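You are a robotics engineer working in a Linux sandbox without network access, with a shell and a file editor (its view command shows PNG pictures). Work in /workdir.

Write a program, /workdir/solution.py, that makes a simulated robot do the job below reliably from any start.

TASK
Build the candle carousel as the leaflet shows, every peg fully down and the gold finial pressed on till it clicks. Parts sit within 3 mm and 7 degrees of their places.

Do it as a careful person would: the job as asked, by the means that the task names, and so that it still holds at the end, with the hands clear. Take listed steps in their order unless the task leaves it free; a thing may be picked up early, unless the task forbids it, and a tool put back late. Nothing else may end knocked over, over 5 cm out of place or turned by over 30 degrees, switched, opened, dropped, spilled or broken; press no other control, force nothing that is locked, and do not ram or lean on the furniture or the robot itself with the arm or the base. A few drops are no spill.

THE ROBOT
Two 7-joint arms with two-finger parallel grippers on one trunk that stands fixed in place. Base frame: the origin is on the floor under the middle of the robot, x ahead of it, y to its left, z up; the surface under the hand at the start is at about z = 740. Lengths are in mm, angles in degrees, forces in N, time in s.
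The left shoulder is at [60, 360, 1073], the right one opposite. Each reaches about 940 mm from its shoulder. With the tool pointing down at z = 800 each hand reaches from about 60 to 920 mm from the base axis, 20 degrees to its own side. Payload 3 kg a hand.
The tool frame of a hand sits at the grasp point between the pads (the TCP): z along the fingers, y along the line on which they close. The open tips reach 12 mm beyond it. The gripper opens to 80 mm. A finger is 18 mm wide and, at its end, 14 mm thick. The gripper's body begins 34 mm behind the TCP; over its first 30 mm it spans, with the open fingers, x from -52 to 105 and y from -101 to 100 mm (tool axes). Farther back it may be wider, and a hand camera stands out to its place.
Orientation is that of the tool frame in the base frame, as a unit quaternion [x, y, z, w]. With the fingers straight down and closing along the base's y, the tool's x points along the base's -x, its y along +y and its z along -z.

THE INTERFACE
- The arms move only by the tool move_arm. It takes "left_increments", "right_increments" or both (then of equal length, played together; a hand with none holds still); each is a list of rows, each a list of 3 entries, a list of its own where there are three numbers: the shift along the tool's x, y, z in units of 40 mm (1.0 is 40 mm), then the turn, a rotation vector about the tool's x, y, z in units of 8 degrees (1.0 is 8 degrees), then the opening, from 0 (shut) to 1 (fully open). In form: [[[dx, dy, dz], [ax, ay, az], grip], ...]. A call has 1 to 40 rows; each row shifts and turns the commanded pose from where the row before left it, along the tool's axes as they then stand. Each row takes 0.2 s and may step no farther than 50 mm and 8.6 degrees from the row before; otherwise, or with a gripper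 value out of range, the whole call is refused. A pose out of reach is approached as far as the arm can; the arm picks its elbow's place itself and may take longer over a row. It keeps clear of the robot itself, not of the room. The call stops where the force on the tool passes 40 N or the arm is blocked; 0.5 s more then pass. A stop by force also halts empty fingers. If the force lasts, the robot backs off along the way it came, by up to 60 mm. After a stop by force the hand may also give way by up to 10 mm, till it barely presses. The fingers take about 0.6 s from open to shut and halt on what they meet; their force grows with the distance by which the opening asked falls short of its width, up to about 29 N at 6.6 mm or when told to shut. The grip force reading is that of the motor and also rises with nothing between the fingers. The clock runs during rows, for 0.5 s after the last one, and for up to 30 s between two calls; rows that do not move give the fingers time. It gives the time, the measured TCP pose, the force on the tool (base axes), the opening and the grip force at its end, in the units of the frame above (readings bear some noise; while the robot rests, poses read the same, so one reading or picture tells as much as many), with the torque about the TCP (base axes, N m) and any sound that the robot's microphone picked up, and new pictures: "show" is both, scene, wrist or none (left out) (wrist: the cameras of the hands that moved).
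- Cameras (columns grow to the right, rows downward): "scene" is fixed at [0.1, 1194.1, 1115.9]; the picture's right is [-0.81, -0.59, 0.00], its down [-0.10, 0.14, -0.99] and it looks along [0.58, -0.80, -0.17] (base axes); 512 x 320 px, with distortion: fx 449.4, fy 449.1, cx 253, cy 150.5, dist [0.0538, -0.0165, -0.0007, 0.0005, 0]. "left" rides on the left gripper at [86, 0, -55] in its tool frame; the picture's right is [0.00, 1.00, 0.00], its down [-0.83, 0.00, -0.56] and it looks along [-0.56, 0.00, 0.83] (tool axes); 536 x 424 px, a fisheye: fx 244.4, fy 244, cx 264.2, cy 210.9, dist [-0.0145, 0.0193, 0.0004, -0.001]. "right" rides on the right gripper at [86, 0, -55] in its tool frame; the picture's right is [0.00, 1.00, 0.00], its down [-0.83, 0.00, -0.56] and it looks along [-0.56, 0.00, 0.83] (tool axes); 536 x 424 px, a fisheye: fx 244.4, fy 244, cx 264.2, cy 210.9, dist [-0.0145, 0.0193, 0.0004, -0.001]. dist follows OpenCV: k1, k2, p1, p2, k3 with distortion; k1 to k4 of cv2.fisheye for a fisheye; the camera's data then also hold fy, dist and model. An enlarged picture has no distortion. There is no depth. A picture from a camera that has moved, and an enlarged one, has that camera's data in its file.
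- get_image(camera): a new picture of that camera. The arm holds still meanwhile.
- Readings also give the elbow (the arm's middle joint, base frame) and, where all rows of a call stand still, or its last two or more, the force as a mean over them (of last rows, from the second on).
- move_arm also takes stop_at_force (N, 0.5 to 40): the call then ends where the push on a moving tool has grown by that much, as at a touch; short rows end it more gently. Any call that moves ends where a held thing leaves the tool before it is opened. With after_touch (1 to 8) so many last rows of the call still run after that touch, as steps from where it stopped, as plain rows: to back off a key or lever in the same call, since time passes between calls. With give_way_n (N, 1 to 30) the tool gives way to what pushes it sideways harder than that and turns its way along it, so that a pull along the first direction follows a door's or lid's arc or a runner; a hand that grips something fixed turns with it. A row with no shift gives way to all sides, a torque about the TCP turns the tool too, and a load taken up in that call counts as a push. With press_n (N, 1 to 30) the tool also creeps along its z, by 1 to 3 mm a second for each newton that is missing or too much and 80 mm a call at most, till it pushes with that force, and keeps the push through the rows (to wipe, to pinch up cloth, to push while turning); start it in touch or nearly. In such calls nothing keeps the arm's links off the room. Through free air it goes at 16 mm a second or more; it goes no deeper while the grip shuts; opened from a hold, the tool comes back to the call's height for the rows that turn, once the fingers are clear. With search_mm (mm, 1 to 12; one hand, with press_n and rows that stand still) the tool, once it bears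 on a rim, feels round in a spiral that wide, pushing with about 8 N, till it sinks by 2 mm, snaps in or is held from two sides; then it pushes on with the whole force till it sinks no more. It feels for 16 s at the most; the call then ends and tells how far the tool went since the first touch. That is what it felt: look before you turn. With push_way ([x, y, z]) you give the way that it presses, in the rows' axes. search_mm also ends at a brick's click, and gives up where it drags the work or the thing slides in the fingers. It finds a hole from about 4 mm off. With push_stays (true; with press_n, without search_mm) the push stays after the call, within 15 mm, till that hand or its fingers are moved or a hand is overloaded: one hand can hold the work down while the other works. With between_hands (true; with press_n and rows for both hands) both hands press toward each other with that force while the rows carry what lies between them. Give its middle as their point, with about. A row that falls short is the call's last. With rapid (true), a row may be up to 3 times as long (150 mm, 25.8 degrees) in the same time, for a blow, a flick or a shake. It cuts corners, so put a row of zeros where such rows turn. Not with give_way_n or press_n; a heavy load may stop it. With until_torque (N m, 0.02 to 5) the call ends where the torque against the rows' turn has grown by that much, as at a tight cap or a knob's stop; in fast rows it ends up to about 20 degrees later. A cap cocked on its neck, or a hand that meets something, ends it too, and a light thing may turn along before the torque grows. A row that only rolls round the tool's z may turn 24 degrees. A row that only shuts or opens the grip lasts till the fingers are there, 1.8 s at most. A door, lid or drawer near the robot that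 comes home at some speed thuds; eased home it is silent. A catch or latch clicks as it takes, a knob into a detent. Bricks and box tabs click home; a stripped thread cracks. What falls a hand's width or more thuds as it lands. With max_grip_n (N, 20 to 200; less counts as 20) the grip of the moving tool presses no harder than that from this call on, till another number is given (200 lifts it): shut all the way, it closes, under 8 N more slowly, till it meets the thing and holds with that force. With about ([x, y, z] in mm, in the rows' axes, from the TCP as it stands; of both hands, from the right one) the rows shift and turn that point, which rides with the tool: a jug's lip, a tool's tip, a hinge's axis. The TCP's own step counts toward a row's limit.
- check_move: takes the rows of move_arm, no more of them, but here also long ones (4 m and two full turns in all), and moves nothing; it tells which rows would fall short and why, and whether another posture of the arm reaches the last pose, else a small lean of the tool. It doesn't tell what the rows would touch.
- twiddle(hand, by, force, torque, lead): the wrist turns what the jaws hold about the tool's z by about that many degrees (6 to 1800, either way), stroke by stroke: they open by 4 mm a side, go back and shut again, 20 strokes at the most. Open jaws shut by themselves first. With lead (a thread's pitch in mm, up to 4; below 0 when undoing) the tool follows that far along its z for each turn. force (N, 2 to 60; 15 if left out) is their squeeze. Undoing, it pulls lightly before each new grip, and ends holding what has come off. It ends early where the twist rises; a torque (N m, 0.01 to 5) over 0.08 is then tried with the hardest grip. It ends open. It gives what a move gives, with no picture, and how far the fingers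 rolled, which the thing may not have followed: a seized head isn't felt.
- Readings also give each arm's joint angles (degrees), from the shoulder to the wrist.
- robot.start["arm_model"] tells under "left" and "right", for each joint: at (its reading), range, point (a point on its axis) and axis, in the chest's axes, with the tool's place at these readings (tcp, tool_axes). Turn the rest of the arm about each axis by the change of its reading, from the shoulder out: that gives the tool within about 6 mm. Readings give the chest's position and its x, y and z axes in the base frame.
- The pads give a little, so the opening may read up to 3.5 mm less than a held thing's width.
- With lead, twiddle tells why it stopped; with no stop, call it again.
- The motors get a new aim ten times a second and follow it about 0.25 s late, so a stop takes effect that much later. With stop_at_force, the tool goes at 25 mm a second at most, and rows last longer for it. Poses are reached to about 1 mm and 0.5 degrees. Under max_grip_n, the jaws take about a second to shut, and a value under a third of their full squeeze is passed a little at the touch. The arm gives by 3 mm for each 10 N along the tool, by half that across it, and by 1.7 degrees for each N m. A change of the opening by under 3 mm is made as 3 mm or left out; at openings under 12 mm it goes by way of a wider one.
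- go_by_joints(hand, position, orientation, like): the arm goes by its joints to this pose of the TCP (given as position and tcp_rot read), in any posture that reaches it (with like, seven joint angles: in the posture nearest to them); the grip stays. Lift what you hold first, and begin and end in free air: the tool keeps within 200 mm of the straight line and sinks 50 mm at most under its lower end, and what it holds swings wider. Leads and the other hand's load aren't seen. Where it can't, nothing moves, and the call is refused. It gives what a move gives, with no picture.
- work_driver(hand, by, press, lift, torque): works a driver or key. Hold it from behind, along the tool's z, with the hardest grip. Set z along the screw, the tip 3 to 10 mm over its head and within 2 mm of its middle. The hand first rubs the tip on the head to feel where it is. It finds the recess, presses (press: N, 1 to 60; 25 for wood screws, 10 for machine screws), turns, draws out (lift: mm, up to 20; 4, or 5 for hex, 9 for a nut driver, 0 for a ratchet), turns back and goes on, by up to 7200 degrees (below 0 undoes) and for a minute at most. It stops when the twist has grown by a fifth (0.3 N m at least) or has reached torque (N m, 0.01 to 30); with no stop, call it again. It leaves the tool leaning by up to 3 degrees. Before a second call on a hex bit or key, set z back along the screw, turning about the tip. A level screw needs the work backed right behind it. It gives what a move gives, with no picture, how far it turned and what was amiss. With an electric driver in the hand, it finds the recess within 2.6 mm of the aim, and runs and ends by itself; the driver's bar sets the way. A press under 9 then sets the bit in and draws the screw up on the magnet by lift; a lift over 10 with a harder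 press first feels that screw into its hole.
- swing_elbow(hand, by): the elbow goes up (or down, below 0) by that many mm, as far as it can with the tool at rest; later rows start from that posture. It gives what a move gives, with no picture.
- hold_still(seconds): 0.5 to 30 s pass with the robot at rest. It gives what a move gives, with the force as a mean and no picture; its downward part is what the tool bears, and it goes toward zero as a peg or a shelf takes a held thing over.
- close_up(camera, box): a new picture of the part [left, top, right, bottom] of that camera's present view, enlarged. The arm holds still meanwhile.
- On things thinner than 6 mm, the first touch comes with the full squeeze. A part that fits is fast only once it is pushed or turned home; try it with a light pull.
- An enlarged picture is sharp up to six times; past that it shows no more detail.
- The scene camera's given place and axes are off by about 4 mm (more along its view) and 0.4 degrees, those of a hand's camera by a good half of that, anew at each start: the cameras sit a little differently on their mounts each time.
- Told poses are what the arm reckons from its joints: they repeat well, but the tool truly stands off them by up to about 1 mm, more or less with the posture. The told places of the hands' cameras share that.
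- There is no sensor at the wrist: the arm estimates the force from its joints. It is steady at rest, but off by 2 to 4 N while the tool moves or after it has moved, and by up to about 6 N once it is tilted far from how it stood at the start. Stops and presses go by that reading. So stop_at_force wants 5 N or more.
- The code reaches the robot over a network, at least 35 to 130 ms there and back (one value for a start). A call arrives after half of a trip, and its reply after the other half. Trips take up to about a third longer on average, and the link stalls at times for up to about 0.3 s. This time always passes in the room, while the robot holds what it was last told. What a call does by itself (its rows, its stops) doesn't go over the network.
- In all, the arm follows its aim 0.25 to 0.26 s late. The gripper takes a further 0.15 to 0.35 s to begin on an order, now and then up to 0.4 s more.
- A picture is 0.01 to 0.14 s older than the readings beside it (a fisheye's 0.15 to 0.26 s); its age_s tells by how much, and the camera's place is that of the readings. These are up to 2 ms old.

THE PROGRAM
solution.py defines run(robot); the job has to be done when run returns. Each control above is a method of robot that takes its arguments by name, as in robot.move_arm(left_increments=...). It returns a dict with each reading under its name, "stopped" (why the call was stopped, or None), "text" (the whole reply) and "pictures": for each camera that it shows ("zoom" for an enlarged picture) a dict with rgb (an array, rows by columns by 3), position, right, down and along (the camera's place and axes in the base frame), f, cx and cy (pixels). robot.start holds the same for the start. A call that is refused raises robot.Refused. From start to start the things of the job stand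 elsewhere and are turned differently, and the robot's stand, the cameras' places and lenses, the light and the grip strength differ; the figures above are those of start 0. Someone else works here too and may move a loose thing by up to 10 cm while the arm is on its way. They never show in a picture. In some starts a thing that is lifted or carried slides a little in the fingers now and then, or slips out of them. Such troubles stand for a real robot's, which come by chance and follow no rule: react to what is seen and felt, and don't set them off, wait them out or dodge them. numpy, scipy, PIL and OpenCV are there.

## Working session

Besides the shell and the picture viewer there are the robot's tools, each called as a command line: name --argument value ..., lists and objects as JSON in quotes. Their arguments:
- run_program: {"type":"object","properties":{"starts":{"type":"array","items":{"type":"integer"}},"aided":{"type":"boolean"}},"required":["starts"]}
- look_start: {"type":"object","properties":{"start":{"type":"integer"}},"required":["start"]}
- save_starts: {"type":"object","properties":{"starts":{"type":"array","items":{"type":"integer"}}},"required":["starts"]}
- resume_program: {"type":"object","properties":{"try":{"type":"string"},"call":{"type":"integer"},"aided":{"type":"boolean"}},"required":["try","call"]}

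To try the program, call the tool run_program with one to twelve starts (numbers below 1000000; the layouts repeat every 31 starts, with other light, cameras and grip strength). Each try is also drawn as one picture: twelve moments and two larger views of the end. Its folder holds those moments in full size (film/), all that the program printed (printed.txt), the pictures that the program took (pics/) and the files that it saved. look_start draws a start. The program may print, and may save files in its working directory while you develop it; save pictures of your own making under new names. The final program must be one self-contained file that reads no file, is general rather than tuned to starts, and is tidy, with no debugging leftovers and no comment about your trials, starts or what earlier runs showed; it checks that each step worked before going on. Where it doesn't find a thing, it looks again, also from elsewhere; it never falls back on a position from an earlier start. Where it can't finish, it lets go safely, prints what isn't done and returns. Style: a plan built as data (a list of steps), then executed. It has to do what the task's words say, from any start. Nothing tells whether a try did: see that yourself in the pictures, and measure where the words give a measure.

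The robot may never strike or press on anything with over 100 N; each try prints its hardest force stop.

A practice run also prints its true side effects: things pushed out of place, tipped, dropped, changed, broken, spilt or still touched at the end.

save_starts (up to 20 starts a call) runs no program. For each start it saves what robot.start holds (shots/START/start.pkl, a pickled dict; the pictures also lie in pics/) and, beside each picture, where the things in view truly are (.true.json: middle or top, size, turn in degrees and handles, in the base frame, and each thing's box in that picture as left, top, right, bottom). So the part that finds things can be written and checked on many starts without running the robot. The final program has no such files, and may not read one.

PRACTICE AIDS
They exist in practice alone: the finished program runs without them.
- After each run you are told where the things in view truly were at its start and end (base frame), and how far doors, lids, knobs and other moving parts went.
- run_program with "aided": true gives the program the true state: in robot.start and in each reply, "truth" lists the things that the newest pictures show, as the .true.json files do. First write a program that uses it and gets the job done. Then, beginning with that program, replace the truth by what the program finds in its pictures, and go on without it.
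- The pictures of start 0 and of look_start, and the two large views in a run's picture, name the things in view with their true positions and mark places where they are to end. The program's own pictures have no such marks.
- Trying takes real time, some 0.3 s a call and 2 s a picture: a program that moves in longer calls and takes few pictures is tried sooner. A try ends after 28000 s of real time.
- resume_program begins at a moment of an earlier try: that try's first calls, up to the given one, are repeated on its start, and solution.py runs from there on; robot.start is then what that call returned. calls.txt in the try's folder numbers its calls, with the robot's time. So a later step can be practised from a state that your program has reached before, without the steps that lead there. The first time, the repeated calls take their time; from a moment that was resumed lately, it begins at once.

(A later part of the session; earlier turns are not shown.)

```bash
cd /workdir; cat src/h_scene*
```

```text
# ---------------------------------------------------------------- what is where

TABLE = 740.0
CORNER, CELLS = np.array([250, -900]), np.array([1000, 1800])


@dataclass(eq=False)
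class Thing:
    kind: Kind
    T: np.ndarray
    state: str = 'loose'    # or 'held', 'built' or 'lost'
    base: 'Thing' = None    # what it has been set into
    layings: int = 0        # how often it has been laid down for a new grip
    misses: int = 0         # how often it did not go in

    @property
    def middle(self):
        return carry(self.T, self.kind.shape.middle)

    @property
    def points(self):
        return carry(self.T, self.kind.points)

    @property
    def root(self):
        return self.base.root if self.base else self

    def rests_on(self, other):
        return self is other or (self.base is not None and self.base.rests_on(other))

    def lies_on(self, tray):
        return tray.kind in TRAYS and self.kind in PARTS and (np.abs(carry(inv(tray.T), self.middle)) < (150, 130, 99)).all()


def joined(things, T):
    """The things as one shape, in the axes of T."""
    shape = Shape()
    for thing in things:
        shape.include(thing.kind.shape, inv(T) @ thing.T)
    return shape


def cells(points):
    """The points' places in a map of the table, one cell to the millimetre."""
    return tuple(np.moveaxis(np.clip(points[..., :2] - CORNER, 0, CELLS - 1).astype(int), -1, 0))


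def disc(radius):
    return cv2.getStructuringElement(cv2.MORPH_ELLIPSE, (2 * int(radius) + 1,) * 2)


def relief(things):
    """The map of the height of whatever is uppermost."""
    heights = np.full(CELLS, TABLE, np.float32)
    for thing in things:
        points = thing.points
        np.maximum.at(heights, cells(points), points[:, 2])
    return cv2.morphologyEx(heights, cv2.MORPH_CLOSE, np.ones((5, 5), np.uint8))


def solids_of(things, near, within=120):
    close = [t for t in things if norm((t.middle - near)[:2]) < t.kind.radius + within]
    return np.concatenate([NOTHING] + [place_planes(t.T, t.kind.shape.solids) for t in close])


def surfaced(kind, T, eye, others):
    """The pose, brought toward the eye if it is sunk into the table or a tray."""
    points, floor = carry(T, kind.points), TABLE
    for tray in others:
        if tray.kind in TRAYS and kind not in FITTINGS:
            floor = floor + 8 * (np.abs(carry(inv(tray.T), points)[:, :2]) < (146, 126)).all(1)
    way = eye - points.mean(0)
    return pose(at=way / max(way[2], 0.5 * norm(way)) * max(0, (floor - 1 - points[:, 2]).max())) @ T


def refine(kind, T, views, others, spread, slack):
    """How well the pictures bear out the best pose near T, and that pose."""
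    solids = solids_of(others, carry(T, kind.shape.middle))
    T = polish(kind.shape, T, views, spread * 0.7 ** np.arange(1 + np.log(0.75 / spread) // np.log(0.7)), slack, solids)
    T = fit(kind.shape, T, views, (1.0, 0.6), np.array(slack) / 3, solids)
    shown = max(view.visible(carry(T, kind.points[::9]), solids).mean() for view in views)
    score = rate(kind.shape, T[None], views, 0.8, solids, 300)[0] * min(1, shown / 0.6) * (1 - 0.2 * (T[2, 2] < -0.4))
    return score, surfaced(kind, T, np.mean([view.eye for view in views], 0), others)


def distinct(kind, poses, count):
    """The first so many of the poses that differ from each other."""
    chosen, marks = [], kind.points[::len(kind.points) // 8] * ((1, 1, 1) if kind.fold else (0, 0, 1))
    for T in poses:
        if all(norm(carry(T, marks) - carry(other, marks), axis=1).mean() > 2 * kind.pitch for other in chosen):
            chosen.append(T)
        if len(chosen) == count:
            break
    return chosen


class Scene:
    """The table and the things that have been found on it."""

    def __init__(self):
        self.things, self.table = [], np.ones(CELLS, np.uint8)
        self.ghosts = []    # finds that a closer look did not bear out

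    def all(self, *kinds, state=None):
        return [t for t in self.things if t.kind in kinds and state in (None, t.state)]

    def but(self, *things):
        return [t for t in self.things if t not in things and t.state in ('loose', 'built')]

    def carried_by(self, thing):
        """The thing and all that goes with it when it is slid."""
        return [t for t in self.but() if t.rests_on(thing) or t.lies_on(thing)]

    def front(self):
        return min(t.points[:, 0].min() for t in self.all(*TRAYS))

    def move(self, thing, T):
        """Gives a thing a new pose; what is built on it goes along."""
        change = T @ inv(thing.T)
        for other in self.things:
            if other.rests_on(thing):
                other.T = change @ other.T

    def forget(self, things):
        self.things = [t for t in self.things if t not in things]

    def find_table(self, views):
        """Marks the table's top: the outline round its blue."""
        points = np.dstack([*(np.indices(CELLS // 2) * 2 + CORNER[:, None, None] + 1), np.full(CELLS // 2, TABLE)])
        blue = sum(view.look_up(view.paint, BLUE, points) * view.holds(view.project(points)) for view in views)
        blue = cv2.morphologyEx(cv2.morphologyEx(np.uint8(blue > 0.6), cv2.MORPH_OPEN, disc(4)), cv2.MORPH_CLOSE, disc(20))
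        _, labels, stats, _ = cv2.connectedComponentsWithStats(blue)
        large = np.uint8((stats[labels, 4] > 0.2 * stats[1:, 4].max()) & (labels > 0))
        self.table = cv2.fillConvexPoly(self.table * 0, 2 * cv2.convexHull(cv2.findNonZero(large)), 1)

    def guesses(self, kind, views, things):
        """The resting poses of a kind that the pictures bear out best."""
        spots = np.mgrid[0:CELLS[0]:kind.pitch, 0:CELLS[1]:kind.pitch].reshape(2, -1).T + CORNER
        spots = spots[cv2.dilate(self.table, disc(8))[cells(spots)] > 0]
        floor = relief([t for t in things if (t.kind in FITTINGS or t.base) and kind not in FITTINGS])[cells(spots)]
        spots = np.column_stack([spots, floor])[floor < TABLE + 40]
        likely = np.zeros(len(spots), bool)
        for height in np.unique(carry(kind.resting, kind.key[:3])[:, 2].round()):
            keys = spots + height * UP
            for view in views:
                paint = view.look_up(view.paint, kind.key[3], keys + prism(ring(8, 5), 0, 0)[:5, None]).max(0)
                keep = view.holds(view.project(keys)) & (paint > 0.5) & ~likely
                for thing in things:
                    keep[keep] = ~hidden(keys[keep] + 6 * UP, view.eye, place_planes(thing.T, thing.kind.shape.solids))
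                likely |= keep
        spots, found = spots[likely], []
        block = np.unique(spots[:, :2] // (40 * kind.pitch), axis=0, return_inverse=True)[1]
        for i in np.unique(block):
            group = spots[block == i]
            group = group[np.argsort(norm(group - group.mean(0), axis=1))]
            for rest in kind.resting:
                poses = pose(at=group) @ rest
                score = rate(kind.shape, poses, views, 0.6 * kind.pitch, count=60) * (1 - 0.2 * (rest[2, 2] < -0.4))
                found.append((score.max(), poses[score.argmax()]))
        return [T for _, T in sorted(found, key=lambda pair: -pair[0])]

    def is_taken(self, kind, T):
        """Whether the pose is off the table, runs into something or is that of a thing that is known already."""
        others = [t for t in self.but() if (t.kind in FITTINGS) == (kind in FITTINGS)]
        solids, points = solids_of(others, carry(T, kind.shape.middle), kind.radius), carry(T, kind.shape.skin[::7, :3])
        gap = depths(solids, points).min(0, initial=99)
        twins = [t for t in others + self.ghosts if t.kind is kind and norm(t.middle - points.mean(0)) < 40]
        return ((gap < 2).mean() > 0.3 or (gap < -3).mean() > 0.04 or self.table[cells(points)].mean() < 0.45
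                or any((cKDTree(t.points[:, :2]).query(points[:, :2])[0] < 3).mean() > 0.7 for t in twins))

    def accept(self, kind, poses, views, spread, slack, least):
        """Refines the poses and keeps the best as things."""
        rated = [refine(kind, T, views, self.but(), spread, slack) for T in poses]
        for score, T in sorted(rated, key=lambda pair: -pair[0]):
            if not self.is_taken(kind, T): LOG.append((kind.name, score, T, len(self.all(kind)) < kind.count and score > least))  #DEV
            if score > least and len(self.all(kind)) < kind.count and not self.is_taken(kind, T):
                self.things.append(Thing(kind, T))

    def correct(self, thing, poses, views, least=0.2):
        """Moves a tray or the plinth to the best fit near some poses; tells whether the pictures bear that out."""
        score, T = max((refine(thing.kind, T, views, self.but(thing), 3, FLAT) for T in poses), key=lambda pair: pair[0])
        LOG.append((thing.kind.name, score, T, 'correct'))  #DEV
        if score > least:
            likes = T @ round_about(thing.kind.fold)
            self.move(thing, likes[apart(likes, thing.T)[1].argmin()])
        return score > least

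    def follow(self, thing, views):
        """Checks that a tray or the plinth is still in its place, and finds it again if it is not."""
        if not self.correct(thing, [thing.T], views, 0.3):
            others = [t for t in self.but() if not t.rests_on(thing)]
            self.correct(thing, distinct(thing.kind, self.guesses(thing.kind, views, others)[:400], 12), views, 0.3)

    def locate_base(self, base, views):
        """Corrects the pose of a base, with the help of what is built on it; gives it as it leans, or None if it is gone."""
        group, spins = [t for t in self.but() if t.rests_on(base)], base.kind in PARTS
        firm, lean = [t for t in group if t.kind is not VANE], 1.5 if spins else 0.2
        for again in (spins, False):
            shape, solids = joined(firm, base.T), solids_of(self.but(*firm), base.middle)
            score, T = locate(shape, base.T, views, solids, (2, 2, 0.7, lean, lean, 3), (5, 5, 0.7, lean, lean, 8))
            if not again:
                break
            shape, solids = joined(group, base.T), solids_of(self.but(*group), base.middle)
            turns = np.arange(-180, 180, 5)
            scores = [rate(shape, P[None], views, 1.2, solids, 1500)[0] for P in T @ turn('z', turns)]
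            best = turns[np.argmax(scores * (1 - np.abs(turns) / 6000))]
            LOG.append((base.kind.name, best, shift(max(scores), scores[36], np.median(scores)) @ shift(*99 * np.array([max(scores), scores[36], np.median(scores)])), 'sweep'))  #DEV
            if abs(best) <= 5:
                break
            self.move(base, base.T @ turn('z', wrap(heading(T) - heading(base.T)) + best))
        LOG.append((base.kind.name, score, pose(at=(T - base.T)[:3, 3]) @ pose((T @ inv(base.T))[:3, :3]), 'base'))  #DEV
        if score < 0.2:
            return None
        if spins:
            self.move(base.root, pose(at=(T - base.T)[:3, 3] * (1, 1, 0)) @ base.root.T)
        self.move(base, pose(at=T[:3, 3]) @ turn('z', heading(T)))
        return T

    def review(self, thing, views):
        """Corrects a thing's pose from close pictures; tells whether it is there."""
        kind, others = thing.kind, self.but(thing)
        score, thing.T = refine(kind, thing.T, views, others, 2, FREE)
        LOG.append((kind.name, score, thing.T, 'review'))  #DEV
        if score < 0.45 or (kind is VANE and thing.T[2, 2] < 0.99):
            guesses = [T for T in self.guesses(kind, views, others) if norm(carry(T, kind.shape.middle) - thing.middle) < 30]
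            rated = [refine(kind, T, views, others, kind.pitch, FREE) for T in distinct(kind, guesses, 10)]
            score, thing.T = max(rated + [(score, thing.T)], key=lambda pair: pair[0])
            LOG.append((kind.name, score, thing.T, 'again'))  #DEV
        thing.T = fit(kind.shape, thing.T, views, (0.5, 0.3), FREE, solids_of(others, thing.middle))
        return score > 0.38

    def search(self, kind, views, least=0.27):
        """Adds the things of a kind that are still missing and that the pictures show; tells if all are known."""
        if len(self.all(kind)) == kind.count:
            return True
        tray, holders, enough = HOLDERS.get(kind, (None, (), 0))
        self.accept(kind, [t.T @ holder for t in self.all(tray) for holder in holders], views, 1.5, FLAT, enough)
        missing = kind.count - len(self.all(kind))
        if missing:
            guesses = (T for T in self.guesses(kind, views, self.but())[:400] if not self.is_taken(kind, T))
            self.accept(kind, distinct(kind, guesses, 8 + 8 * missing), views, kind.pitch, kind.slack, least)
        return len(self.all(kind)) == kind.count
LOG=[]  #DEV
```

```bash
cd /workdir; cat src/i_grips* src/j_plan*
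```

```text
# ---------------------------------------------------------------- ways to hold the parts

# The tool's pose in the part's axes as the fingers begin to close, and once the part has come to rest in them.
GRIP = np.dtype([('tool', float, (4, 4)), ('held', float, (4, 4)), ('width', int), ('opening', int), ('cost', float),
                 ('firm', bool)])
FLIPS = round_about(2)
ANY, STEEP = np.arange(-90, 91, 15), np.arange(-45, 46, 15)


def across_axis(height, width, fold=0, cost=0.0, pitches=ANY, backs=(0, 3, 6), frame=SAME):
    """Grips across a turned part's axis; pitched ones are also drawn back from it, for a part that lies."""
    frames = turn('z', np.arange(0, 360 / fold if fold else 1, 15)) @ shift(z=height) @ frame
    return [(tool, tool, width, width + 10, cost + (back / 7) ** 2, True)
            for pitch in pitches for back in (backs if abs(pitch) >= 30 else backs[:1])
            for tool in frames @ shift(back * np.sign(pitch)) @ turn('y', pitch) @ DOWN @ shift(z=-2)]


def across_bar(frames, width, cost=0.0, rolls=(0,), backs=(0, 3, 6), pitches=STEEP, skews=(0,), firm=True):
    """Grips that close along a frame's y and come from its z; rolled or skewed ones turn the bar square as they close."""
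    grips = []
    for pitch, back, roll, skew in combinations(pitches, backs, rolls, skews):
        tails = shift(z=back) @ turn('y', pitch) @ DOWN @ shift(z=-2) @ FLIPS
        opening = width + (10 if firm else 7) + (7 if width < 3 else 0) + min(abs(roll), 20) // 4 + abs(skew) // 3
        price = cost + (back / 7) ** 2 + min(abs(roll) / 13, 1.8) ** 2 + (skew / 18) ** 2
        grips += [(tool, held, width, opening, price, firm)
                  for tool, held in zip(product(frames, turn('x', roll), turn('z', skew), tails), product(frames, tails))]
    return grips


def by_tenon():
    """Grips on the two ends of a vane's tenon, with the inner finger just clear of the bar."""
    grips = []
    for pitch in ANY:
        c, s = np.cos(np.radians(pitch)), abs(np.sin(np.radians(pitch)))
        tcp = shift(np.sign(pitch) * max(0, 12 * s - 9 * c - 2.5), 0, 1.5 + 12 * c + 9 * s)
        tools = turn('x', 180) @ turn('z', 90) @ tcp @ turn('y', pitch) @ DOWN @ FLIPS
        grips += [(tool, tool, 10, 20, 1.5, False) for tool in tools]
    return grips


def pinches(heights, width, cost=0.0, backs=(3, 6)):
    """Rough grips on a round part that lies: shallow, skewed or off the middle of the pads."""
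    return across_bar(shift(z=heights) @ turn('y', 90), width, cost, backs=backs, skews=(0, -15, 15, -30, 30), firm=False)


def families(kind):
    """The grips on a kind of part that are tried first."""
    if kind is VANE:
        blade = shift(86, 0, 4.7) @ tipped(-60, 120, axis='x') @ shift(z=9)
        sides = shift(20, 0, 5) @ tipped(90, -90, 180, axis='x')
        return (sum((across_bar(shift(x, 0, 5), 9, (x - 13) / 12, (0, -8, 8, -16, 16, -22, 22)) for x in (13, 18, 23)), [])
                + across_bar(sides, 10, 0.5, (0, -8, 8, -16, 16), (3, 6), (-30, -15, 0, 15, 30))
                + across_bar(blade, 2, 0, (0, -10, 10, -20, 20, -28, 28), (0, 3), (-30, 0, 30), firm=False) + by_tenon())
    deep = (0, 3, 6, 8.5)
    return {PLINTH: across_bar(turn('z', 60) @ shift(74, 0, 35) @ round_about(24)[:12], 21, backs=(0,)),
            RIGHT_TRAY: across_bar(shift([-30, -65, -100], -60, 20), 26, backs=(0, 3)),
            TURNTABLE: across_axis(122, 6, 3, 0.3, STEEP, (0,)) + across_axis(70, 12, 3, 0, ANY, (0,)),
            SNOWMAN: across_axis(42, 19) + across_axis(22, 23, cost=0.5),
            PILLAR: across_axis(85, 17) + across_axis(52, 17, cost=0.2),
            CANDLE: sum((across_axis(z, 13, cost=cost, backs=deep) for z, cost in ((43, 0), (50, 0.4), (30, 0.3))), []),
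            CANOPY: across_bar(shift(44, 0, 6), 25, backs=(0, 3)),
            HUB: across_axis(15, 56, 6, backs=(0,)) + across_axis(9, 56, 6, 1, STEEP, (0,), DOWN),
            FINIAL: across_axis(25, 20)}[kind]


def rough_families(kind):
    """The grips that only serve to get a part out of an awkward place."""
    if kind is VANE:
        bar = product(shift([1, 9, 17, 25, 33], 0, 5), tipped(0, 90, -90, 180, axis='x'))
        options = {'backs': (5, 8.5), 'pitches': (-40, -20, 0, 20, 40), 'firm': False}
        return (across_bar(bar, 10, 0, (0, -15, 15, -30, 30, 45), skews=(0, -20, 20), **options)
                + across_bar(shift(z=-1) @ tipped(90, -90, axis='x'), 22, 0, (0, -15, 15), **options))
    ends = across_bar(shift(z=30) @ turn('x', 90), 60, 2, backs=(3, 6), firm=False)
    return {SNOWMAN: pinches([15, 21], 23) + pinches([38, 44], 19, 0.3) + pinches([61], 12, 0.6) + pinches([0], 6, 1, (0, 2)) + ends,
            FINIAL: pinches([20, 25, 30], 20) + pinches([2], 15, 1),
            PILLAR: pinches([18, 52, 86], 17), CANDLE: pinches([10, 28, 44], 13, backs=(6, 8.5))}.get(kind, [])


@cache
def grips_of(kind, rough=False):
    """The grips on a kind of part in which only the pads touch it."""
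    grips = np.array(rough_families(kind) if rough else families(kind), GRIP)
    held, first, index = unique_holds(grips)
    clear = []
    for T, width in zip(held, grips['width'][first].tolist()):
        gaps = depths(np.concatenate([hand_shape(width).solids, CAMERA.solids]), carry(inv(T), kind.points[::3])).min(1)
        clear.append(gaps[:4].min() > -0.7 and gaps[4:].min() > 4)
    return grips[np.array(clear, bool)[index]]


def unique_holds(grips):
    """The different ways in which the grips end up, the first grip of each, and which one each grip has."""
    held, first, index = np.unique(grips['held'].round(3) + 0.0, axis=0, return_index=True, return_inverse=True)
    return held, first, index.ravel()


def are_square(grips):
    """Which of the grips leave the part as it is when the fingers close."""
    return np.isclose(grips['tool'], grips['held']).all((1, 2))


def likenesses(kind):
    """The turns after which a part looks the same."""
    return round_about(kind.fold or 24)


def levelled(kind, T):
    """The same pose; a round part's is turned about its axis so that its y is level."""
    return T if kind.fold else T @ turn('z', np.degrees(np.arctan2(T[2, 1], T[2, 0])))


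# ---------------------------------------------------------------- the leaflet

@dataclass(eq=False)
class Step:
    """One line of the leaflet: the parts of a kind go into their seats in a base."""
    kind: Kind
    base: Kind
    seats: np.ndarray    # the parts' poses in the base's axes
    depth: float         # how far a part goes in
    knob: tuple          # the point of a part on which to press it home
    gap: float = 20      # the height over the hole from which the camera sees both
    clicks: bool = False

    @cached_property
    def tip(self):
        """The point of a part that goes in first."""
        return self.kind.points[:, 2].min() * UP

    @cached_property
    def mouth(self):
        """Where that point enters, in the axes of the seat."""
        return self.tip + self.depth * UP


def in_ring(radius, count, start, z):
    return round_about(count, start) @ shift(radius, 0, z)


STEPS = [Step(TURNTABLE, PLINTH, in_ring(0, 1, 0, 8), 12, (0, 0, 140), gap=45),
         Step(SNOWMAN, TURNTABLE, in_ring(30, 3, 60, 15), 10, (0, 0, 60)),
         Step(PILLAR, PLINTH, in_ring(68, 3, 0, 8), 12, (0, 0, 104)),
         Step(CANDLE, PLINTH, in_ring(74, 3, 60, 20), 13, (0, 0, 58)),
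         Step(CANOPY, PLINTH, in_ring(0, 1, 0, 100), 48, (32, 0, 8), gap=30),
         Step(HUB, PLINTH, in_ring(0, 1, 30, 130), 18, (0, 0, 33), gap=45),
         Step(FINIAL, HUB, in_ring(0, 1, 0, 24), 9, (0, 0, 42), clicks=True),
         Step(VANE, HUB, in_ring(19, 6, 0, 24), 12, (7, 0, 10))]


def step_of(thing):
    return next(step for step in STEPS if step.kind is thing.kind)


def seats_of(scene, step):
    """The seats of a step in the base frame, upright."""
    base = scene.all(step.base)[0]
    return pose(at=(base.T @ step.seats)[:, :3, 3]) @ turn('z', heading(base.T) + heading(step.seats))


def free_seats(scene, step):
    built = scene.all(step.kind, state='built')
    return np.array([T for T in seats_of(scene, step) if all(norm((T - t.T)[:3, 3]) > 9 for t in built)])


# ---------------------------------------------------------------- choosing a grasp

APPROACH = 22    # how far the fingers come in along their own line


class Room:
    """The space that the things leave for a hand that comes from above; a lenient room asks for less margin."""

    def __init__(self, things, lenient=False):
        self.lenient, maps = lenient, [relief(things)]
        for growth in (1, 2, 3, 4, 5):
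            maps.append(cv2.dilate(maps[-1], disc(growth)))
        self.maps = np.stack(maps)

    @staticmethod
    def levels(points, level):
        """The map for each point of a hand: the wider apart the points, the more the things are grown."""
        return np.maximum(level, 3 * (points[:, 2] < -33) + 2 * (points[:, 2] < -110))

    def rise(self, poses, points, level=5):
        """How far the poses must rise for the points to pass over everything."""
        P = carry(poses, points)
        return (self.maps[(self.levels(points, level), *cells(P))] - P[..., 2]).max()

    def crowding(self, poses, points):
        """A cost for how near the hand's points come to things; infinite where they would touch."""
        P, body = carry(poses.astype(np.float32), points.astype(np.float32)), points[:, 2] < -33
        (i, j), cost = cells(P), np.zeros(len(poses))
        for level, price in ((3, 0.3), (2, 1.0), (1, 3.0), (0, np.inf)) if self.lenient else ((3, 0.3), (2, 1.0), (1, np.inf)):
            margin = np.where(body, 1 + 3 * level, 0.8 * level - 0.1 - (level == 0))
            cost[(self.maps[self.levels(points, level + 2 * body), i, j] + margin > P[..., 2]).any(1)] = price
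        return cost

    def cost(self, arm, poses, grips, cost, around=None):
        """Adds to a cost that of each pose (one row for each grip); the hand is to come in from a way back, around."""
        tilt = angle(poses[..., :3, 2], -UP)
        cost = np.where(tilt < 91 + 5 * self.lenient, cost + 0.6 * (tilt / 45) ** 2, np.inf)
        todo = np.isfinite(cost)
        cost[todo] += self.arm_cost(arm, poses[todo])
        for width, opening in np.unique(grips[['width', 'opening']]).tolist():
            closed, opened = hand_points(width), hand_points(opening)
            checks = [(self, 0, opened[opened[:, 2] > 5]), (self, 0, closed[closed[:, 2] > -33]), (self, 0, opened)]
            for room, back, points in checks + [(around, APPROACH, opened)] * bool(around):
                todo = np.isfinite(cost) & ((grips['width'] == width) & (grips['opening'] == opening))[:, None]
                batches = np.array_split(poses[todo] @ shift(z=-back), 1 + todo.sum() // 200)
                cost[todo] += np.concatenate([room.crowding(batch, points) for batch in batches]) * 0.7
        return cost

    def arm_cost(self, arm, poses):
        """A cost for the arm's strain and for earlier failures at the poses; infinite where it would touch things."""
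        cost = np.maximum(arm.strain(poses, self.lenient), arm.strain(raised(poses, 50), self.lenient))
        for failure in arm.failures:
            cost += 3 * (norm((poses - failure)[:, :3] / (0.4, 0.4, 0.4, 25), axis=(1, 2)) < 1)
        wrist, forearm = arm.wrist(poses)
        rim = np.vstack([prism(ring(65, 12), -45, -45)[:12], prism(ring(30, 6), -75, -75)[:6]])
        for centre in (wrist[:, None], (wrist + 120 * forearm)[:, None]):
            cost[(self.maps[-1 - self.lenient][cells(centre + rim)] > (centre + rim)[..., 2] + 5 * self.lenient).any(1)] = np.inf
        return cost


@dataclass(eq=False)
class Grasp:
    thing: Thing
    arm: Arm
    grip: np.void
    tool: np.ndarray
    seat: np.ndarray    # the seat that it is meant for


def hands_clear(between, first, second):
    """Whether one hand keeps clear of another at each of some poses in that other's axes."""
    clear = np.ones(len(between), bool)
    for fingers, gap in ((True, 6), (False, 18)):
        tree = cKDTree(first[(first[:, 2] > -33) == fingers])
        for back in (0, 20, 45):
            distance = tree.query(carry(between[clear] @ shift(z=-back), second), distance_upper_bound=35)[0]
            clear[clear] = (distance > gap + 12 * (second[:, 2] < -33)).all(1)
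    return clear


def blindness(step, grip):
    """A cost for how badly the camera sees the mouth of the hole past the part and the fingers."""
    mouth, camera = step.tip - step.gap * UP, grip['held'] @ MOUNT
    solids = np.concatenate([step.kind.shape.solids, place_planes(grip['held'], hand_shape(int(grip['width'])).solids)])
    sight = camera[:3, 3] - mouth
    slope = angle(sight, UP)
    unseen = hidden(mouth[None], camera[:3, 3], solids)[0] or angle(-sight, camera[:3, 2]) > 45
    return 4 * unseen + ((slope - np.clip(slope, 30, 75)) / 15) ** 2


TURNINGS = product(spin(np.array([(x, y, 0) for x in range(-90, 91, 15) for y in range(-45, 46, 15)])), round_about(24), DOWN)
HANDING, DETOUR, NEVER = 6, 9, 30    # the costs of handing a vane over, of any other change of grip, and of no way


class Planner:
    """Weighs the ways to take the parts of a step and to set them in."""

    def __init__(self, scene, arms, step):
        self.scene, self.arms, self.step, self.room = scene, arms, step, Room(scene.but())
        self.grips, self.seats, self.turns = grips_of(step.kind), free_seats(scene, step), likenesses(step.kind)

    def least(self, room, arm, poses, grips, name, cost, around=None):
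        """For each grip and pose of the part, the least cost of the hand there, and the part's likeness for it."""
        tools = product(poses, self.turns)[None] @ grips[name][:, None]
        cost = room.cost(arm, tools, grips, cost[:, None], around).reshape(len(grips), len(poses), -1)
        return cost.min(2), poses @ self.turns[cost.argmin(2)]

    def settings(self, room, arm, grips):
        """For each grip and free seat, the least cost of setting the part in, and the part's pose then."""
        own = np.array([blindness(self.step, grip) if grip['firm'] else np.inf for grip in grips])
        cost, poses = self.least(room, arm, self.seats, grips, 'held', own)
        return np.where(cost < 11 + 6 * room.lenient, cost, np.inf), poses

    @cached_property
    def direct(self):
        """For each arm, grip and free seat, the cost of setting the part in at once."""
        _, first, index = unique_holds(self.grips)
        return np.array([self.settings(self.room, arm, self.grips[first])[0][index] for arm in self.arms])

    @cached_property
    def onward(self):
        """The same, if the grip may be changed on the way."""
        best = np.minimum(self.direct.min(1, keepdims=True), 10)
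        handed = np.where(self.grips['firm'], np.inf, HANDING)[:, None] + best[::-1]
        return np.minimum(np.minimum(self.direct, handed), DETOUR + best.min(0))

    def takings(self, thing, grips, last):
        """For each arm and grip, the least cost of taking the thing, and the tool's pose then."""
        others, T = self.scene.but(thing), levelled(thing.kind, thing.T)[None]
        room, around = Room(others), Room(others + [thing])
        cost, poses = zip(*[self.least(room, arm, T, grips, 'tool', grips['cost'], around) for arm in self.arms])
        cost, tools = np.array(cost)[..., 0], np.array(poses)[:, :, 0] @ grips['tool']
        if thing.kind is VANE and thing.T[2, 2] > 0.99:
            cost[:, ~are_square(grips)] = np.inf
        if last:
            cost += np.minimum(apart(last.tool, tools)[1] / 40, 1.5)
            cost[int(last.arm is self.arms[0])] += 1.5
        return cost, tools

    def choose(self, things, last=None):
        """The best grasp that leaves good seats for the other things; it keeps near the last one, if given."""
        detour, seen = self.onward.max((0, 1)), last and last.thing
        for grips, onward in ((self.grips, self.onward), (None, detour)):
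            grips = grips_of(self.step.kind, True) if grips is None else grips
            if not len(grips):
                break
            taking, tools = map(np.array, zip(*[self.takings(thing, grips, last) for thing in things]))
            total = taking[..., None] + onward + (2 * (apart(self.seats, last.seat)[0] > 9) if last else 0)
            best = np.minimum(total.min((1, 2)), NEVER + self.onward.min((0, 1)))
            t, s = min(zip(*linear_sum_assignment(best ** 2)), key=lambda pair: best[pair] - 4 * (things[pair[0]] is seen))
            a, g = np.unravel_index(total[t, ..., s].argmin(), taking[t].shape)
            if np.isfinite(total[t, a, g, s]):
                return Grasp(things[t], self.arms[a], grips[g], tools[t, a, g], self.seats[s])
        return None

    def seat_for(self, arm, wanted):
        """The pose in which to set in the part that is held, in the wanted seat if that can be done."""
        (cost,), (poses,) = self.settings(Room(self.scene.but(), True), arm, arm.hold[None])
        return poses[np.argmin(cost + 4 * (apart(poses, wanted)[0] > 9))] if np.isfinite(cost.min()) else None

    def handover(self, giver):
        """The giver's pose and the other hand's grip for passing a part on, if that brings it nearer to its seat."""
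        a = int(giver is self.arms[0])
        square = are_square(self.grips) & self.grips['firm']
        onward = (self.direct if giver.hold['firm'] else self.onward)[a].min(1)
        cost = np.where(square, onward + self.grips['cost'], np.inf)
        own = np.vstack([hand_points(int(giver.hold[name])) for name in ('width', 'opening')])
        plinth = self.scene.all(PLINTH)[0].T[:3, 3]
        meetings = shift(plinth[0], plinth[1] - np.copysign(170, plinth[1] - giver.load.T[1, 3]), 1030) @ TURNINGS
        best = np.inf, None
        for g in np.argsort(cost)[:np.isfinite(cost).sum()]:
            if cost[g] + 1 > best[0]:
                break
            taken = self.grips[[g] * len(self.turns)]
            taken['tool'] = taken['held'] = self.turns @ taken['tool']
            between = inv(giver.hold['held']) @ taken['tool']
            for k in np.flatnonzero(hands_clear(between, own, hand_points(int(self.grips[g]['opening'])))):
                tools = meetings @ between[k]
                facing = unit(tools[:, :3, 2] - meetings[:, :3, 2])[:, 1] * giver.sign
                total = cost[g] + 4 * (1 - facing) + np.where((facing > 0.6) & (tools[:, 2, 2] < 0.1), 0, np.inf)
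                for arm, poses in ((giver, meetings), (self.arms[a], tools)):
                    total += np.maximum(arm.strain(poses), arm.strain(poses @ shift(z=-100))) + (1 + poses[:, 2, 2]) ** 2
                if total.min() < best[0]:
                    best = total.min(), (meetings[total.argmin()], taken[k])
        return best[1]

    def spots(self, arm, count=3):
        """Flat places within easy reach, well away from anything tall."""
        heights, radius = self.room.maps[1], self.step.kind.radius
        level = (cv2.morphologyEx(heights, cv2.MORPH_GRADIENT, np.ones((3, 3))) < 1) & (heights < TABLE + 10)
        level &= cv2.distanceTransform(np.uint8(relief(self.scene.all(*TRAYS, PLINTH)) == TABLE), cv2.DIST_L2, 5) < 110
        level[:int(self.scene.front()) - CORNER[0]] = False
        flat = cv2.distanceTransform(np.uint8(level) & cv2.erode(self.scene.table, disc(30)), cv2.DIST_L2, 5)
        tall = (heights > TABLE + 35) | (relief(self.scene.all(PLINTH)) > TABLE)
        free = cv2.distanceTransform(np.uint8(~tall), cv2.DIST_L2, 5)
        places = np.mgrid[0:CELLS[0]:10, 0:CELLS[1]:10].reshape(2, -1).T + CORNER
        at = cells(places)
        merit = (np.minimum(flat[at], radius + 30) + 0.3 * np.minimum(free[at], 150)
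                 - 0.2 * np.maximum(norm(places - arm.shoulder[:2], axis=1) - 600, 0) - 1000 * (flat[at] < 0.8 * radius))
        spots = []
        while len(spots) < count and merit.max() > -500:
            spots.append([*places[merit.argmax()], heights[at][merit.argmax()]])
            merit[norm(places - spots[-1][:2], axis=1) < 90] = -1000
        return np.reshape(spots, (-1, 3))

    def laying(self, arm, final=False, anyhow=False):
        """The pose in which to lay down the part that is held; if final, the next grip must be fit for setting it in."""
        kind = self.step.kind
        rests = kind.rests[-1:] if kind.fold == 0 else kind.rests
        if anyhow:
            rests = (DOWN @ inv(pose(arm.hold['held'][:3, :3])))[None]
        middles, lows = carry(rests, kind.shape.middle), carry(rests, kind.points)[..., 2].min(1)
        poses = product(pose(at=self.spots(arm)), round_about(8), shift(-middles[:, 0], -middles[:, 1], -lows) @ rests)
        drops = np.array([1, 5, 10])
        (now,), (turned,) = self.least(self.room, arm, product(shift(z=drops), poses), arm.hold[None], 'held', np.zeros(1))
        now = now.reshape(len(drops), -1) + drops[:, None] / 4
        can = np.flatnonzero(np.isfinite(now.min(0)))
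        if not len(can):
            return None
        later = np.full(len(can), float(NEVER))
        for hand, onward in zip(self.arms, (self.direct if final else self.onward).min(2)):
            useful = onward < DETOUR + self.direct.min()
            if useful.any():
                cost = self.grips['cost'][useful] + onward[useful]
                later = np.minimum(later, self.least(self.room, hand, poses[can], self.grips[useful], 'tool', cost)[0].min(0))
        k = np.argmin(later + now.min(0)[can])
        if final and later[k] > DETOUR + self.direct.min():
            return None
        return turned.reshape(len(drops), -1, 4, 4)[now[:, can[k]].argmin(), can[k]]
```

```bash
cd /workdir; cat src/k_work*; cat dev/dbg.py dev/build.sh dev/resume.py
```

```text
# ---------------------------------------------------------------- getting about and finding things

HIGH = 1090    # a height at which a hand and its load clear everything


class Surveyor:
    """The two arms as they move over the table and look at it."""

    def __init__(self, robot):
        self.scene, self.arms = Scene(), [Arm(robot, 'left'), Arm(robot, 'right')]
        self.troubles = 0    # how often something has gone wrong; each time it looks from somewhere else

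    def other(self, arm):
        return self.arms[arm is self.arms[0]]

    def holder(self):
        return next((arm for arm in self.arms if arm.load), None)

    def route(self, arm, start, end):
        """Stops that lead up from a pose, across over everything, and down to another."""
        ends = np.array([start, end])
        ends[:, 2, 3] = ends[:, 2, 3].max()
        rise = max(0, Room(self.scene.but()).rise(arm.line(*ends, 20), arm.points()) + 20)
        first, second = arm.drawn_in(raised(ends, rise))
        return first, first, second, second, end, end, end, end

    def unwind(self, arm, T):
        """Goes up and then by the joints, in a plain posture, to high over a pose."""
        arm.go(arm.drawn_in(raised(arm.aim, max(0, HIGH - arm.aim[2, 3]))))
        over = arm.drawn_in(raised(T, max(0, HIGH - T[2, 3])))
        if not arm.swing_to(over):
            arm.go(arm.home)
            arm.swing_to(arm.home) or arm.lift_elbow() and arm.swing_to(arm.home)
            arm.swing_to(over)

    def fly(self, arm, T):
        """Takes the hand to a pose, over everything."""
        if arm.wound_up() or not arm.reaches(*self.route(arm, arm.aim, T)):
            self.unwind(arm, T)
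            if not arm.reaches(*self.route(arm, arm.aim, T)):
                raise Trouble(f'the {arm.side} hand cannot reach its place')
        if not arm.go(*self.route(arm, arm.aim, T)):
            raise Trouble(f'the {arm.side} hand did not get to its place')

    def park(self, arm):
        if apart(arm.aim, arm.home)[0] > 20:
            self.fly(arm, arm.home)

    def travel(self, arm, T):
        """Takes the hand to a pose, by the short way if it is near and there is room."""
        distance, turning = apart(arm.aim, T)
        if distance < 60 and turning < 10 and Room(self.scene.but()).rise(arm.line(arm.aim, T, 10), arm.points(), 2) < 0:
            if arm.go(T, T, T, T, pace=30):
                return
        self.park(self.other(arm))
        self.fly(arm, T)

    def look(self, arm, T, region):
        """Two close pictures of a region: from beside a pose, then from the pose or as near above it as there is room."""
        room = Room(self.scene.but())
        asides = pose(at=np.outer((1, -1), 38 * unit(across(T[:3, 1], UP)))) @ T
        rises = np.array([max(0, room.rise(arm.line(P, T, 10), arm.points(), 3) + 4, room.rise(P, arm.points(), 3) + 4)
                          for P in asides])
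        side = np.argmin(rises / 20 + np.minimum(arm.strain(asides), 9))
        self.travel(arm, arm.drawn_in(raised(asides[side], rises[side])))
        views = [arm.zoom(region)]
        T = raised(T, max(0, room.rise(T, arm.points(), 3) + 4))
        over = raised(T, arm.aim[2, 3] - T[2, 3])
        if not arm.go(*[over] * int(rises[side] > 0), T, T, T, T, pace=30):
            raise Trouble(f'the {arm.side} hand did not get to its place')
        return views + [arm.zoom(region)]

    def sheets(self, centre, half, attempt=0, count=2):
        """Sharp pictures of the square of table round a point; each attempt takes them from other places."""
        arm, views = self.holder() or self.arms[int(centre[1] < 0)], []
        centre = np.array([*centre[:2], TABLE + 8])
        for side in (1, -1)[:count]:
            aside = carry(turn('z', 50 * attempt), (0, 100 * side * arm.sign, 0))
            self.travel(arm, arm.station(centre + aside, 390))
            views.append(arm.sheet(centre, half))
        return views

    def overview(self, attempt):
        """Finds the table, the trays, the plinth and the leaflet from high above."""
        views = []
        for arm in self.arms:
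            station = arm.station(np.array([700 - 50 * attempt, (250 + 40 * attempt) * arm.sign, TABLE]), 460)
            arm.go(raised(arm.aim, max(0, HIGH - arm.aim[2, 3])), station)
            if arm.mount is MOUNT:
                arm.calibrate()
            views.append(mosaic(arm.view(), [], np.array([700, 270 * arm.sign, TABLE + 8]), 540, 1.5))
        self.scene.find_table(views)
        return all([self.scene.search(kind, views, 0.15) for kind in FITTINGS])

    def survey(self):
        """Finds everything on the table."""
        scene = self.scene
        any(self.overview(attempt) and all(arm.mount is not MOUNT for arm in self.arms) for attempt in range(3))
        boards = sorted(scene.all(*TRAYS), key=lambda t: t.T[1, 3])
        if len(boards) < 2 or not scene.all(PLINTH):
            raise Trouble('the trays and the plinth were not found')
        scene.table[:max(0, int(scene.front()) - 80 - CORNER[0])] = 0
        sheets = []
        for tray, board in zip((RIGHT_TRAY, LEFT_TRAY), boards):
            sheets.append(self.sheets(board.T[:3, 3], 250))
            board.kind = tray
            scene.correct(board, product(board.T, FLIPS), sheets[-1])
            for kind in PARTS:
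                if (kind in (TURNTABLE, PILLAR, CANOPY, SNOWMAN)) == (tray is LEFT_TRAY):
                    scene.search(kind, sheets[-1])
        (plinth,) = scene.all(PLINTH)
        sheets.append(self.sheets(plinth.T[:3, 3], 150, count=1))
        scene.correct(plinth, product(plinth.T, round_about(12)[:4]), sheets[-1])
        for kind in PARTS:
            if not any(scene.search(kind, views) for views in sheets):
                self.look_for(kind)

    def scan(self, centre, attempt):
        """Looks over the table round a point, for things that have gone from there and for things that are missing."""
        scene, views = self.scene, self.sheets(centre, 250, attempt)
        for thing in scene.all(*TRAYS, PLINTH):
            if norm((thing.middle - centre)[:2]) < 200:
                scene.follow(thing, views)
        near = [t for t in scene.all(*PARTS, state='loose') if np.abs(t.middle - centre)[:2].max() < 220]
        scene.forget([t for t in near if refine(t.kind, t.T, views, scene.but(t), 1.5, FREE)[0] < 0.3])
        for kind in PARTS:
            scene.search(kind, views)

    def look_for(self, kind):
        """Looks for the missing things of a kind: where they were lost, then all over the table; tells if all are known."""
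        scene, lost = self.scene, self.scene.all(kind, state='lost')
        scene.forget(lost)
        trays = [t.middle for t in sorted(scene.all(*TRAYS), key=lambda t: t.T[1, 3])]
        places = [t.middle for t in lost] + trays[::-1 if kind in (TURNTABLE, PILLAR, CANOPY, SNOWMAN) else 1]
        plinth = scene.all(PLINTH)[0].middle
        places += [plinth * (0, 1, 1) + (trays[0][0] - 40, y, 0) for y in (0, 520, -520)]
        for attempt, centre in enumerate(places[:1] * len(lost) + places):
            if len(scene.all(kind)) < kind.count:
                self.scan(centre, attempt + len(scene.ghosts) + 1)
        if len(scene.all(kind)) < kind.count:
            scene.ghosts.clear()
        return len(scene.all(kind)) == kind.count


# ---- dev hooks
import pickle, traceback, base64, zlib, time
np.set_printoptions(precision=2, suppress=True, linewidth=200)
RESUME = None
#RESUME#
KN = {k.name: k for k in FITTINGS + PARTS}
class Spy:
    def __init__(s, robot): s.r, s.n, s.start, s.Refused = robot, 0, robot.start, robot.Refused
    def __getattr__(s, name):
        def call(**kw):
            try: out = getattr(s.r, name)(**kw)
            except s.Refused as e:
                log(f'  REFUSED {name} {e}'); s.n += 1; raise
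            s.n += 1
            if 'truth' in out: s.truth = out['truth']
            if name in ('move_arm', 'hold_still', 'go_by_joints'):
                side = kw.get('hand', 'left' if 'left_increments' in kw else 'right'); opts = {k: v for k, v in kw.items() if 'incr' not in k and k != 'push_way' and name != 'go_by_joints'}
                snd = [f'{k}={out[k]}' for k in out if 'sound' in k or 'heard' in k]
                log(f"  #{s.n} t{out['t']} {side[0]} n{len(kw.get(side + '_increments', []))} {np.array(out[side + '_position'])} F{np.array(out[side + '_ft_force'])} w{out[side + '_width']} {'q' + str(np.round(out[side + '_joint angles']).astype(int)) if len(kw.get(side + '_increments', [])) not in range(1, 14) else ''} {opts or ''} {(out['stopped'] or '')[:60]} {' '.join(snd)}" + (' JOINTS' if name == 'go_by_joints' else ''), 1 if snd or name == 'go_by_joints' else 2)
                if snd or out['stopped']: log('     ' + out['text'].replace('\n', ' | ')[:900], 3)
            return out
        return call
def log(text, level=1):
    open('log.txt', 'a').write(f'{level} {text}\n')
class Log(list):
    def append(s, x):
        n, score, T, tag = x
        if isinstance(tag, str) or tag: log(f'    {tag if isinstance(tag, str) else "found"} {n} {score:.2f} {T[:3, 3].round(1)} {rotation_of(T).round(1)}')
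LOG = Log()
def state_of(w):
    th = w.scene.things; ix = lambda t: None if t is None else th.index(t)
    return dict(table=np.packbits(w.scene.table), things=[(t.kind.name, t.T, t.state, ix(t.base)) for t in th], wanted=w.wanted,
                arms=[(a.mount, a.opening, ix(a.load), None if a.hold is None else {k: np.array(a.hold[k]) for k in GRIP.names}) for a in w.arms])
def hold_of(g):
    if g is None or not isinstance(g, dict): return None
    h = np.zeros(1, GRIP)[0]
    for k in g: h[k] = g[k]
    return h
def restore(w, d):
    w.scene.table = np.unpackbits(d['table']).reshape(CELLS); th = w.scene.things = [Thing(KN[n], T, st) for n, T, st, b in d['things']]
    w.wanted = d.get('wanted', SAME)
    for t, r in zip(th, d['things']): t.base = None if r[3] is None else th[r[3]]
    for a, (m, o, l, g) in zip(w.arms, d['arms']): a.mount, a.opening, a.load, a.hold = m, o, None if l is None else th[l], hold_of(g)
def hook(spy):
    def checkpoint(name):
        real = getattr(Workshop, name)
        def f(self, *a, **k):
            spy.w = self
            if name != 'survey': pickle.dump(state_of(self), open(f'cp{spy.n}.pkl', 'wb'))
            extra = ''
            if name == 'take': g = a[0]; extra = f"{g.arm.side} {g.thing.kind.name} at {g.thing.middle.round()} tilt {angle(g.tool[:3, 2], -UP):.0f} twist {apart(g.grip['tool'], g.grip['held'])[1]:.0f} w{g.grip['width']} firm {g.grip['firm']} {g.grip['held'][:3, 3]}"
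            if name == 'set_in': extra = f"{a[2][:3, 3].round()} tilt {angle((a[2] @ a[0].hold['held'])[:3, 2], -UP):.0f} blind {blindness(a[1], a[0].hold):.1f}"
            if name == 'lay_down' and a[1] is not None: extra = f"{a[1][:3, 3].round()} z {a[1][:3, 2]}"
            log(f'CP {spy.n} {name} {[x.kind.name for x in a if hasattr(x, "kind")] or ""} {extra} real {time.time() - T0:.0f}')
            if name == 'survey' and RESUME: return restore(self, RESUME[1])
            if name == 'draw_near' and RESUME and (self.scene.all(*PARTS, state='built') or self.holder()): return
            return real(self, *a, **k)
        setattr(Workshop, name, f)
    for name in ('survey', 'fetch', 'take', 'draw_near', 'set_in', 'press', 'unwind', 'hand_over', 'lay_down', 'look_for', 'scan', 'inspect'):
        if hasattr(Workshop, name): checkpoint(name)
    for name in ('zoom', 'sheet'):
        def wrap_(real):
            def f(self, *a):
                v = real(self, *a)
                pic = dict(v.picture, rgb=np.uint8(np.clip(v.picture['rgb'], 0, 255)))
                if not (v.tool is not None and getattr(self, 'tiling', 0)):
                    pickle.dump((pic, v.T, v.hand, v.tool, self.side, state_of(spy.w)), open(f'v{spy.n}{"s" if v.tool is None else ""}.pkl', 'wb'))
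                    log(f'  #{spy.n} picture', 2)
                return v
            def g(self, *a):
                self.tiling = 1
                try: return f(self, *a)
                finally: self.tiling = 0
            return f if name == 'zoom' else g
        setattr(Arm, name, wrap_(getattr(Arm, name)))
T0 = time.time()
real_run = run
def run(robot):
    global RESUME
    spy = Spy(robot)
    if RESUME:
        RESUME = pickle.loads(zlib.decompress(base64.b64decode(RESUME))); spy.n = RESUME[0]; spy.start = {**spy.hold_still(seconds=0.5), **RESUME[2]}
    pickle.dump(spy.start, open('start.pkl', 'wb'))
    hook(spy)
    try:
        if 'experiment' in globals():
            w = Workshop(spy); w.survey(); experiment(w, spy)
        else:
            real_run(spy)
    except Exception:
        log(traceback.format_exc()); print(traceback.format_exc()[-600:])
    pickle.dump(state_of(spy.w), open('end.pkl', 'wb')); print('built', len(spy.w.scene.all(*PARTS, state='built')), 'real', round(time.time() - T0))
#!/bin/bash
# usage: build.sh [extra files]  -> solution.py ; FINAL=1 strips the #DEV lines
cd /workdir
if [ -n "$FINAL" ]; then cat src/[a-y]_*.py | grep -v '#DEV$' > solution.py; else cat src/[a-y]_*.py "$@" > solution.py; fi
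python3 -c "import ast;ast.parse(open('solution.py').read())" && wc -l solution.py
import sys,pickle,zlib,base64,subprocess,os,numpy as np
# usage: resume.py run_dir call [extra]  -> solution.py with the checkpoint embedded
run=f'/workdir/runs/{sys.argv[1]}'
d=pickle.load(open(f'{run}/cp{sys.argv[2]}.pkl','rb'))
st=pickle.load(open(f'{run}/start.pkl' if os.path.exists(f'{run}/start.pkl') else f'/workdir/shots/{sys.argv[1].split("start")[1]}/start.pkl','rb'))
st={k:st[k] for k in ('arm_model','chest position','chest axes','pictures')}
st['pictures']={k:dict(v,rgb=np.zeros_like(v['rgb'])) for k,v in st['pictures'].items()}
s=open('/workdir/dev/dbg.py').read().replace('#RESUME#','RESUME = '+repr(base64.b64encode(zlib.compress(pickle.dumps((int(sys.argv[2]),d,st))))))
open('/tmp/dbg_r.py','w').write(s); subprocess.run(['/workdir/dev/build.sh','/tmp/dbg_r.py']+sys.argv[3:])
```

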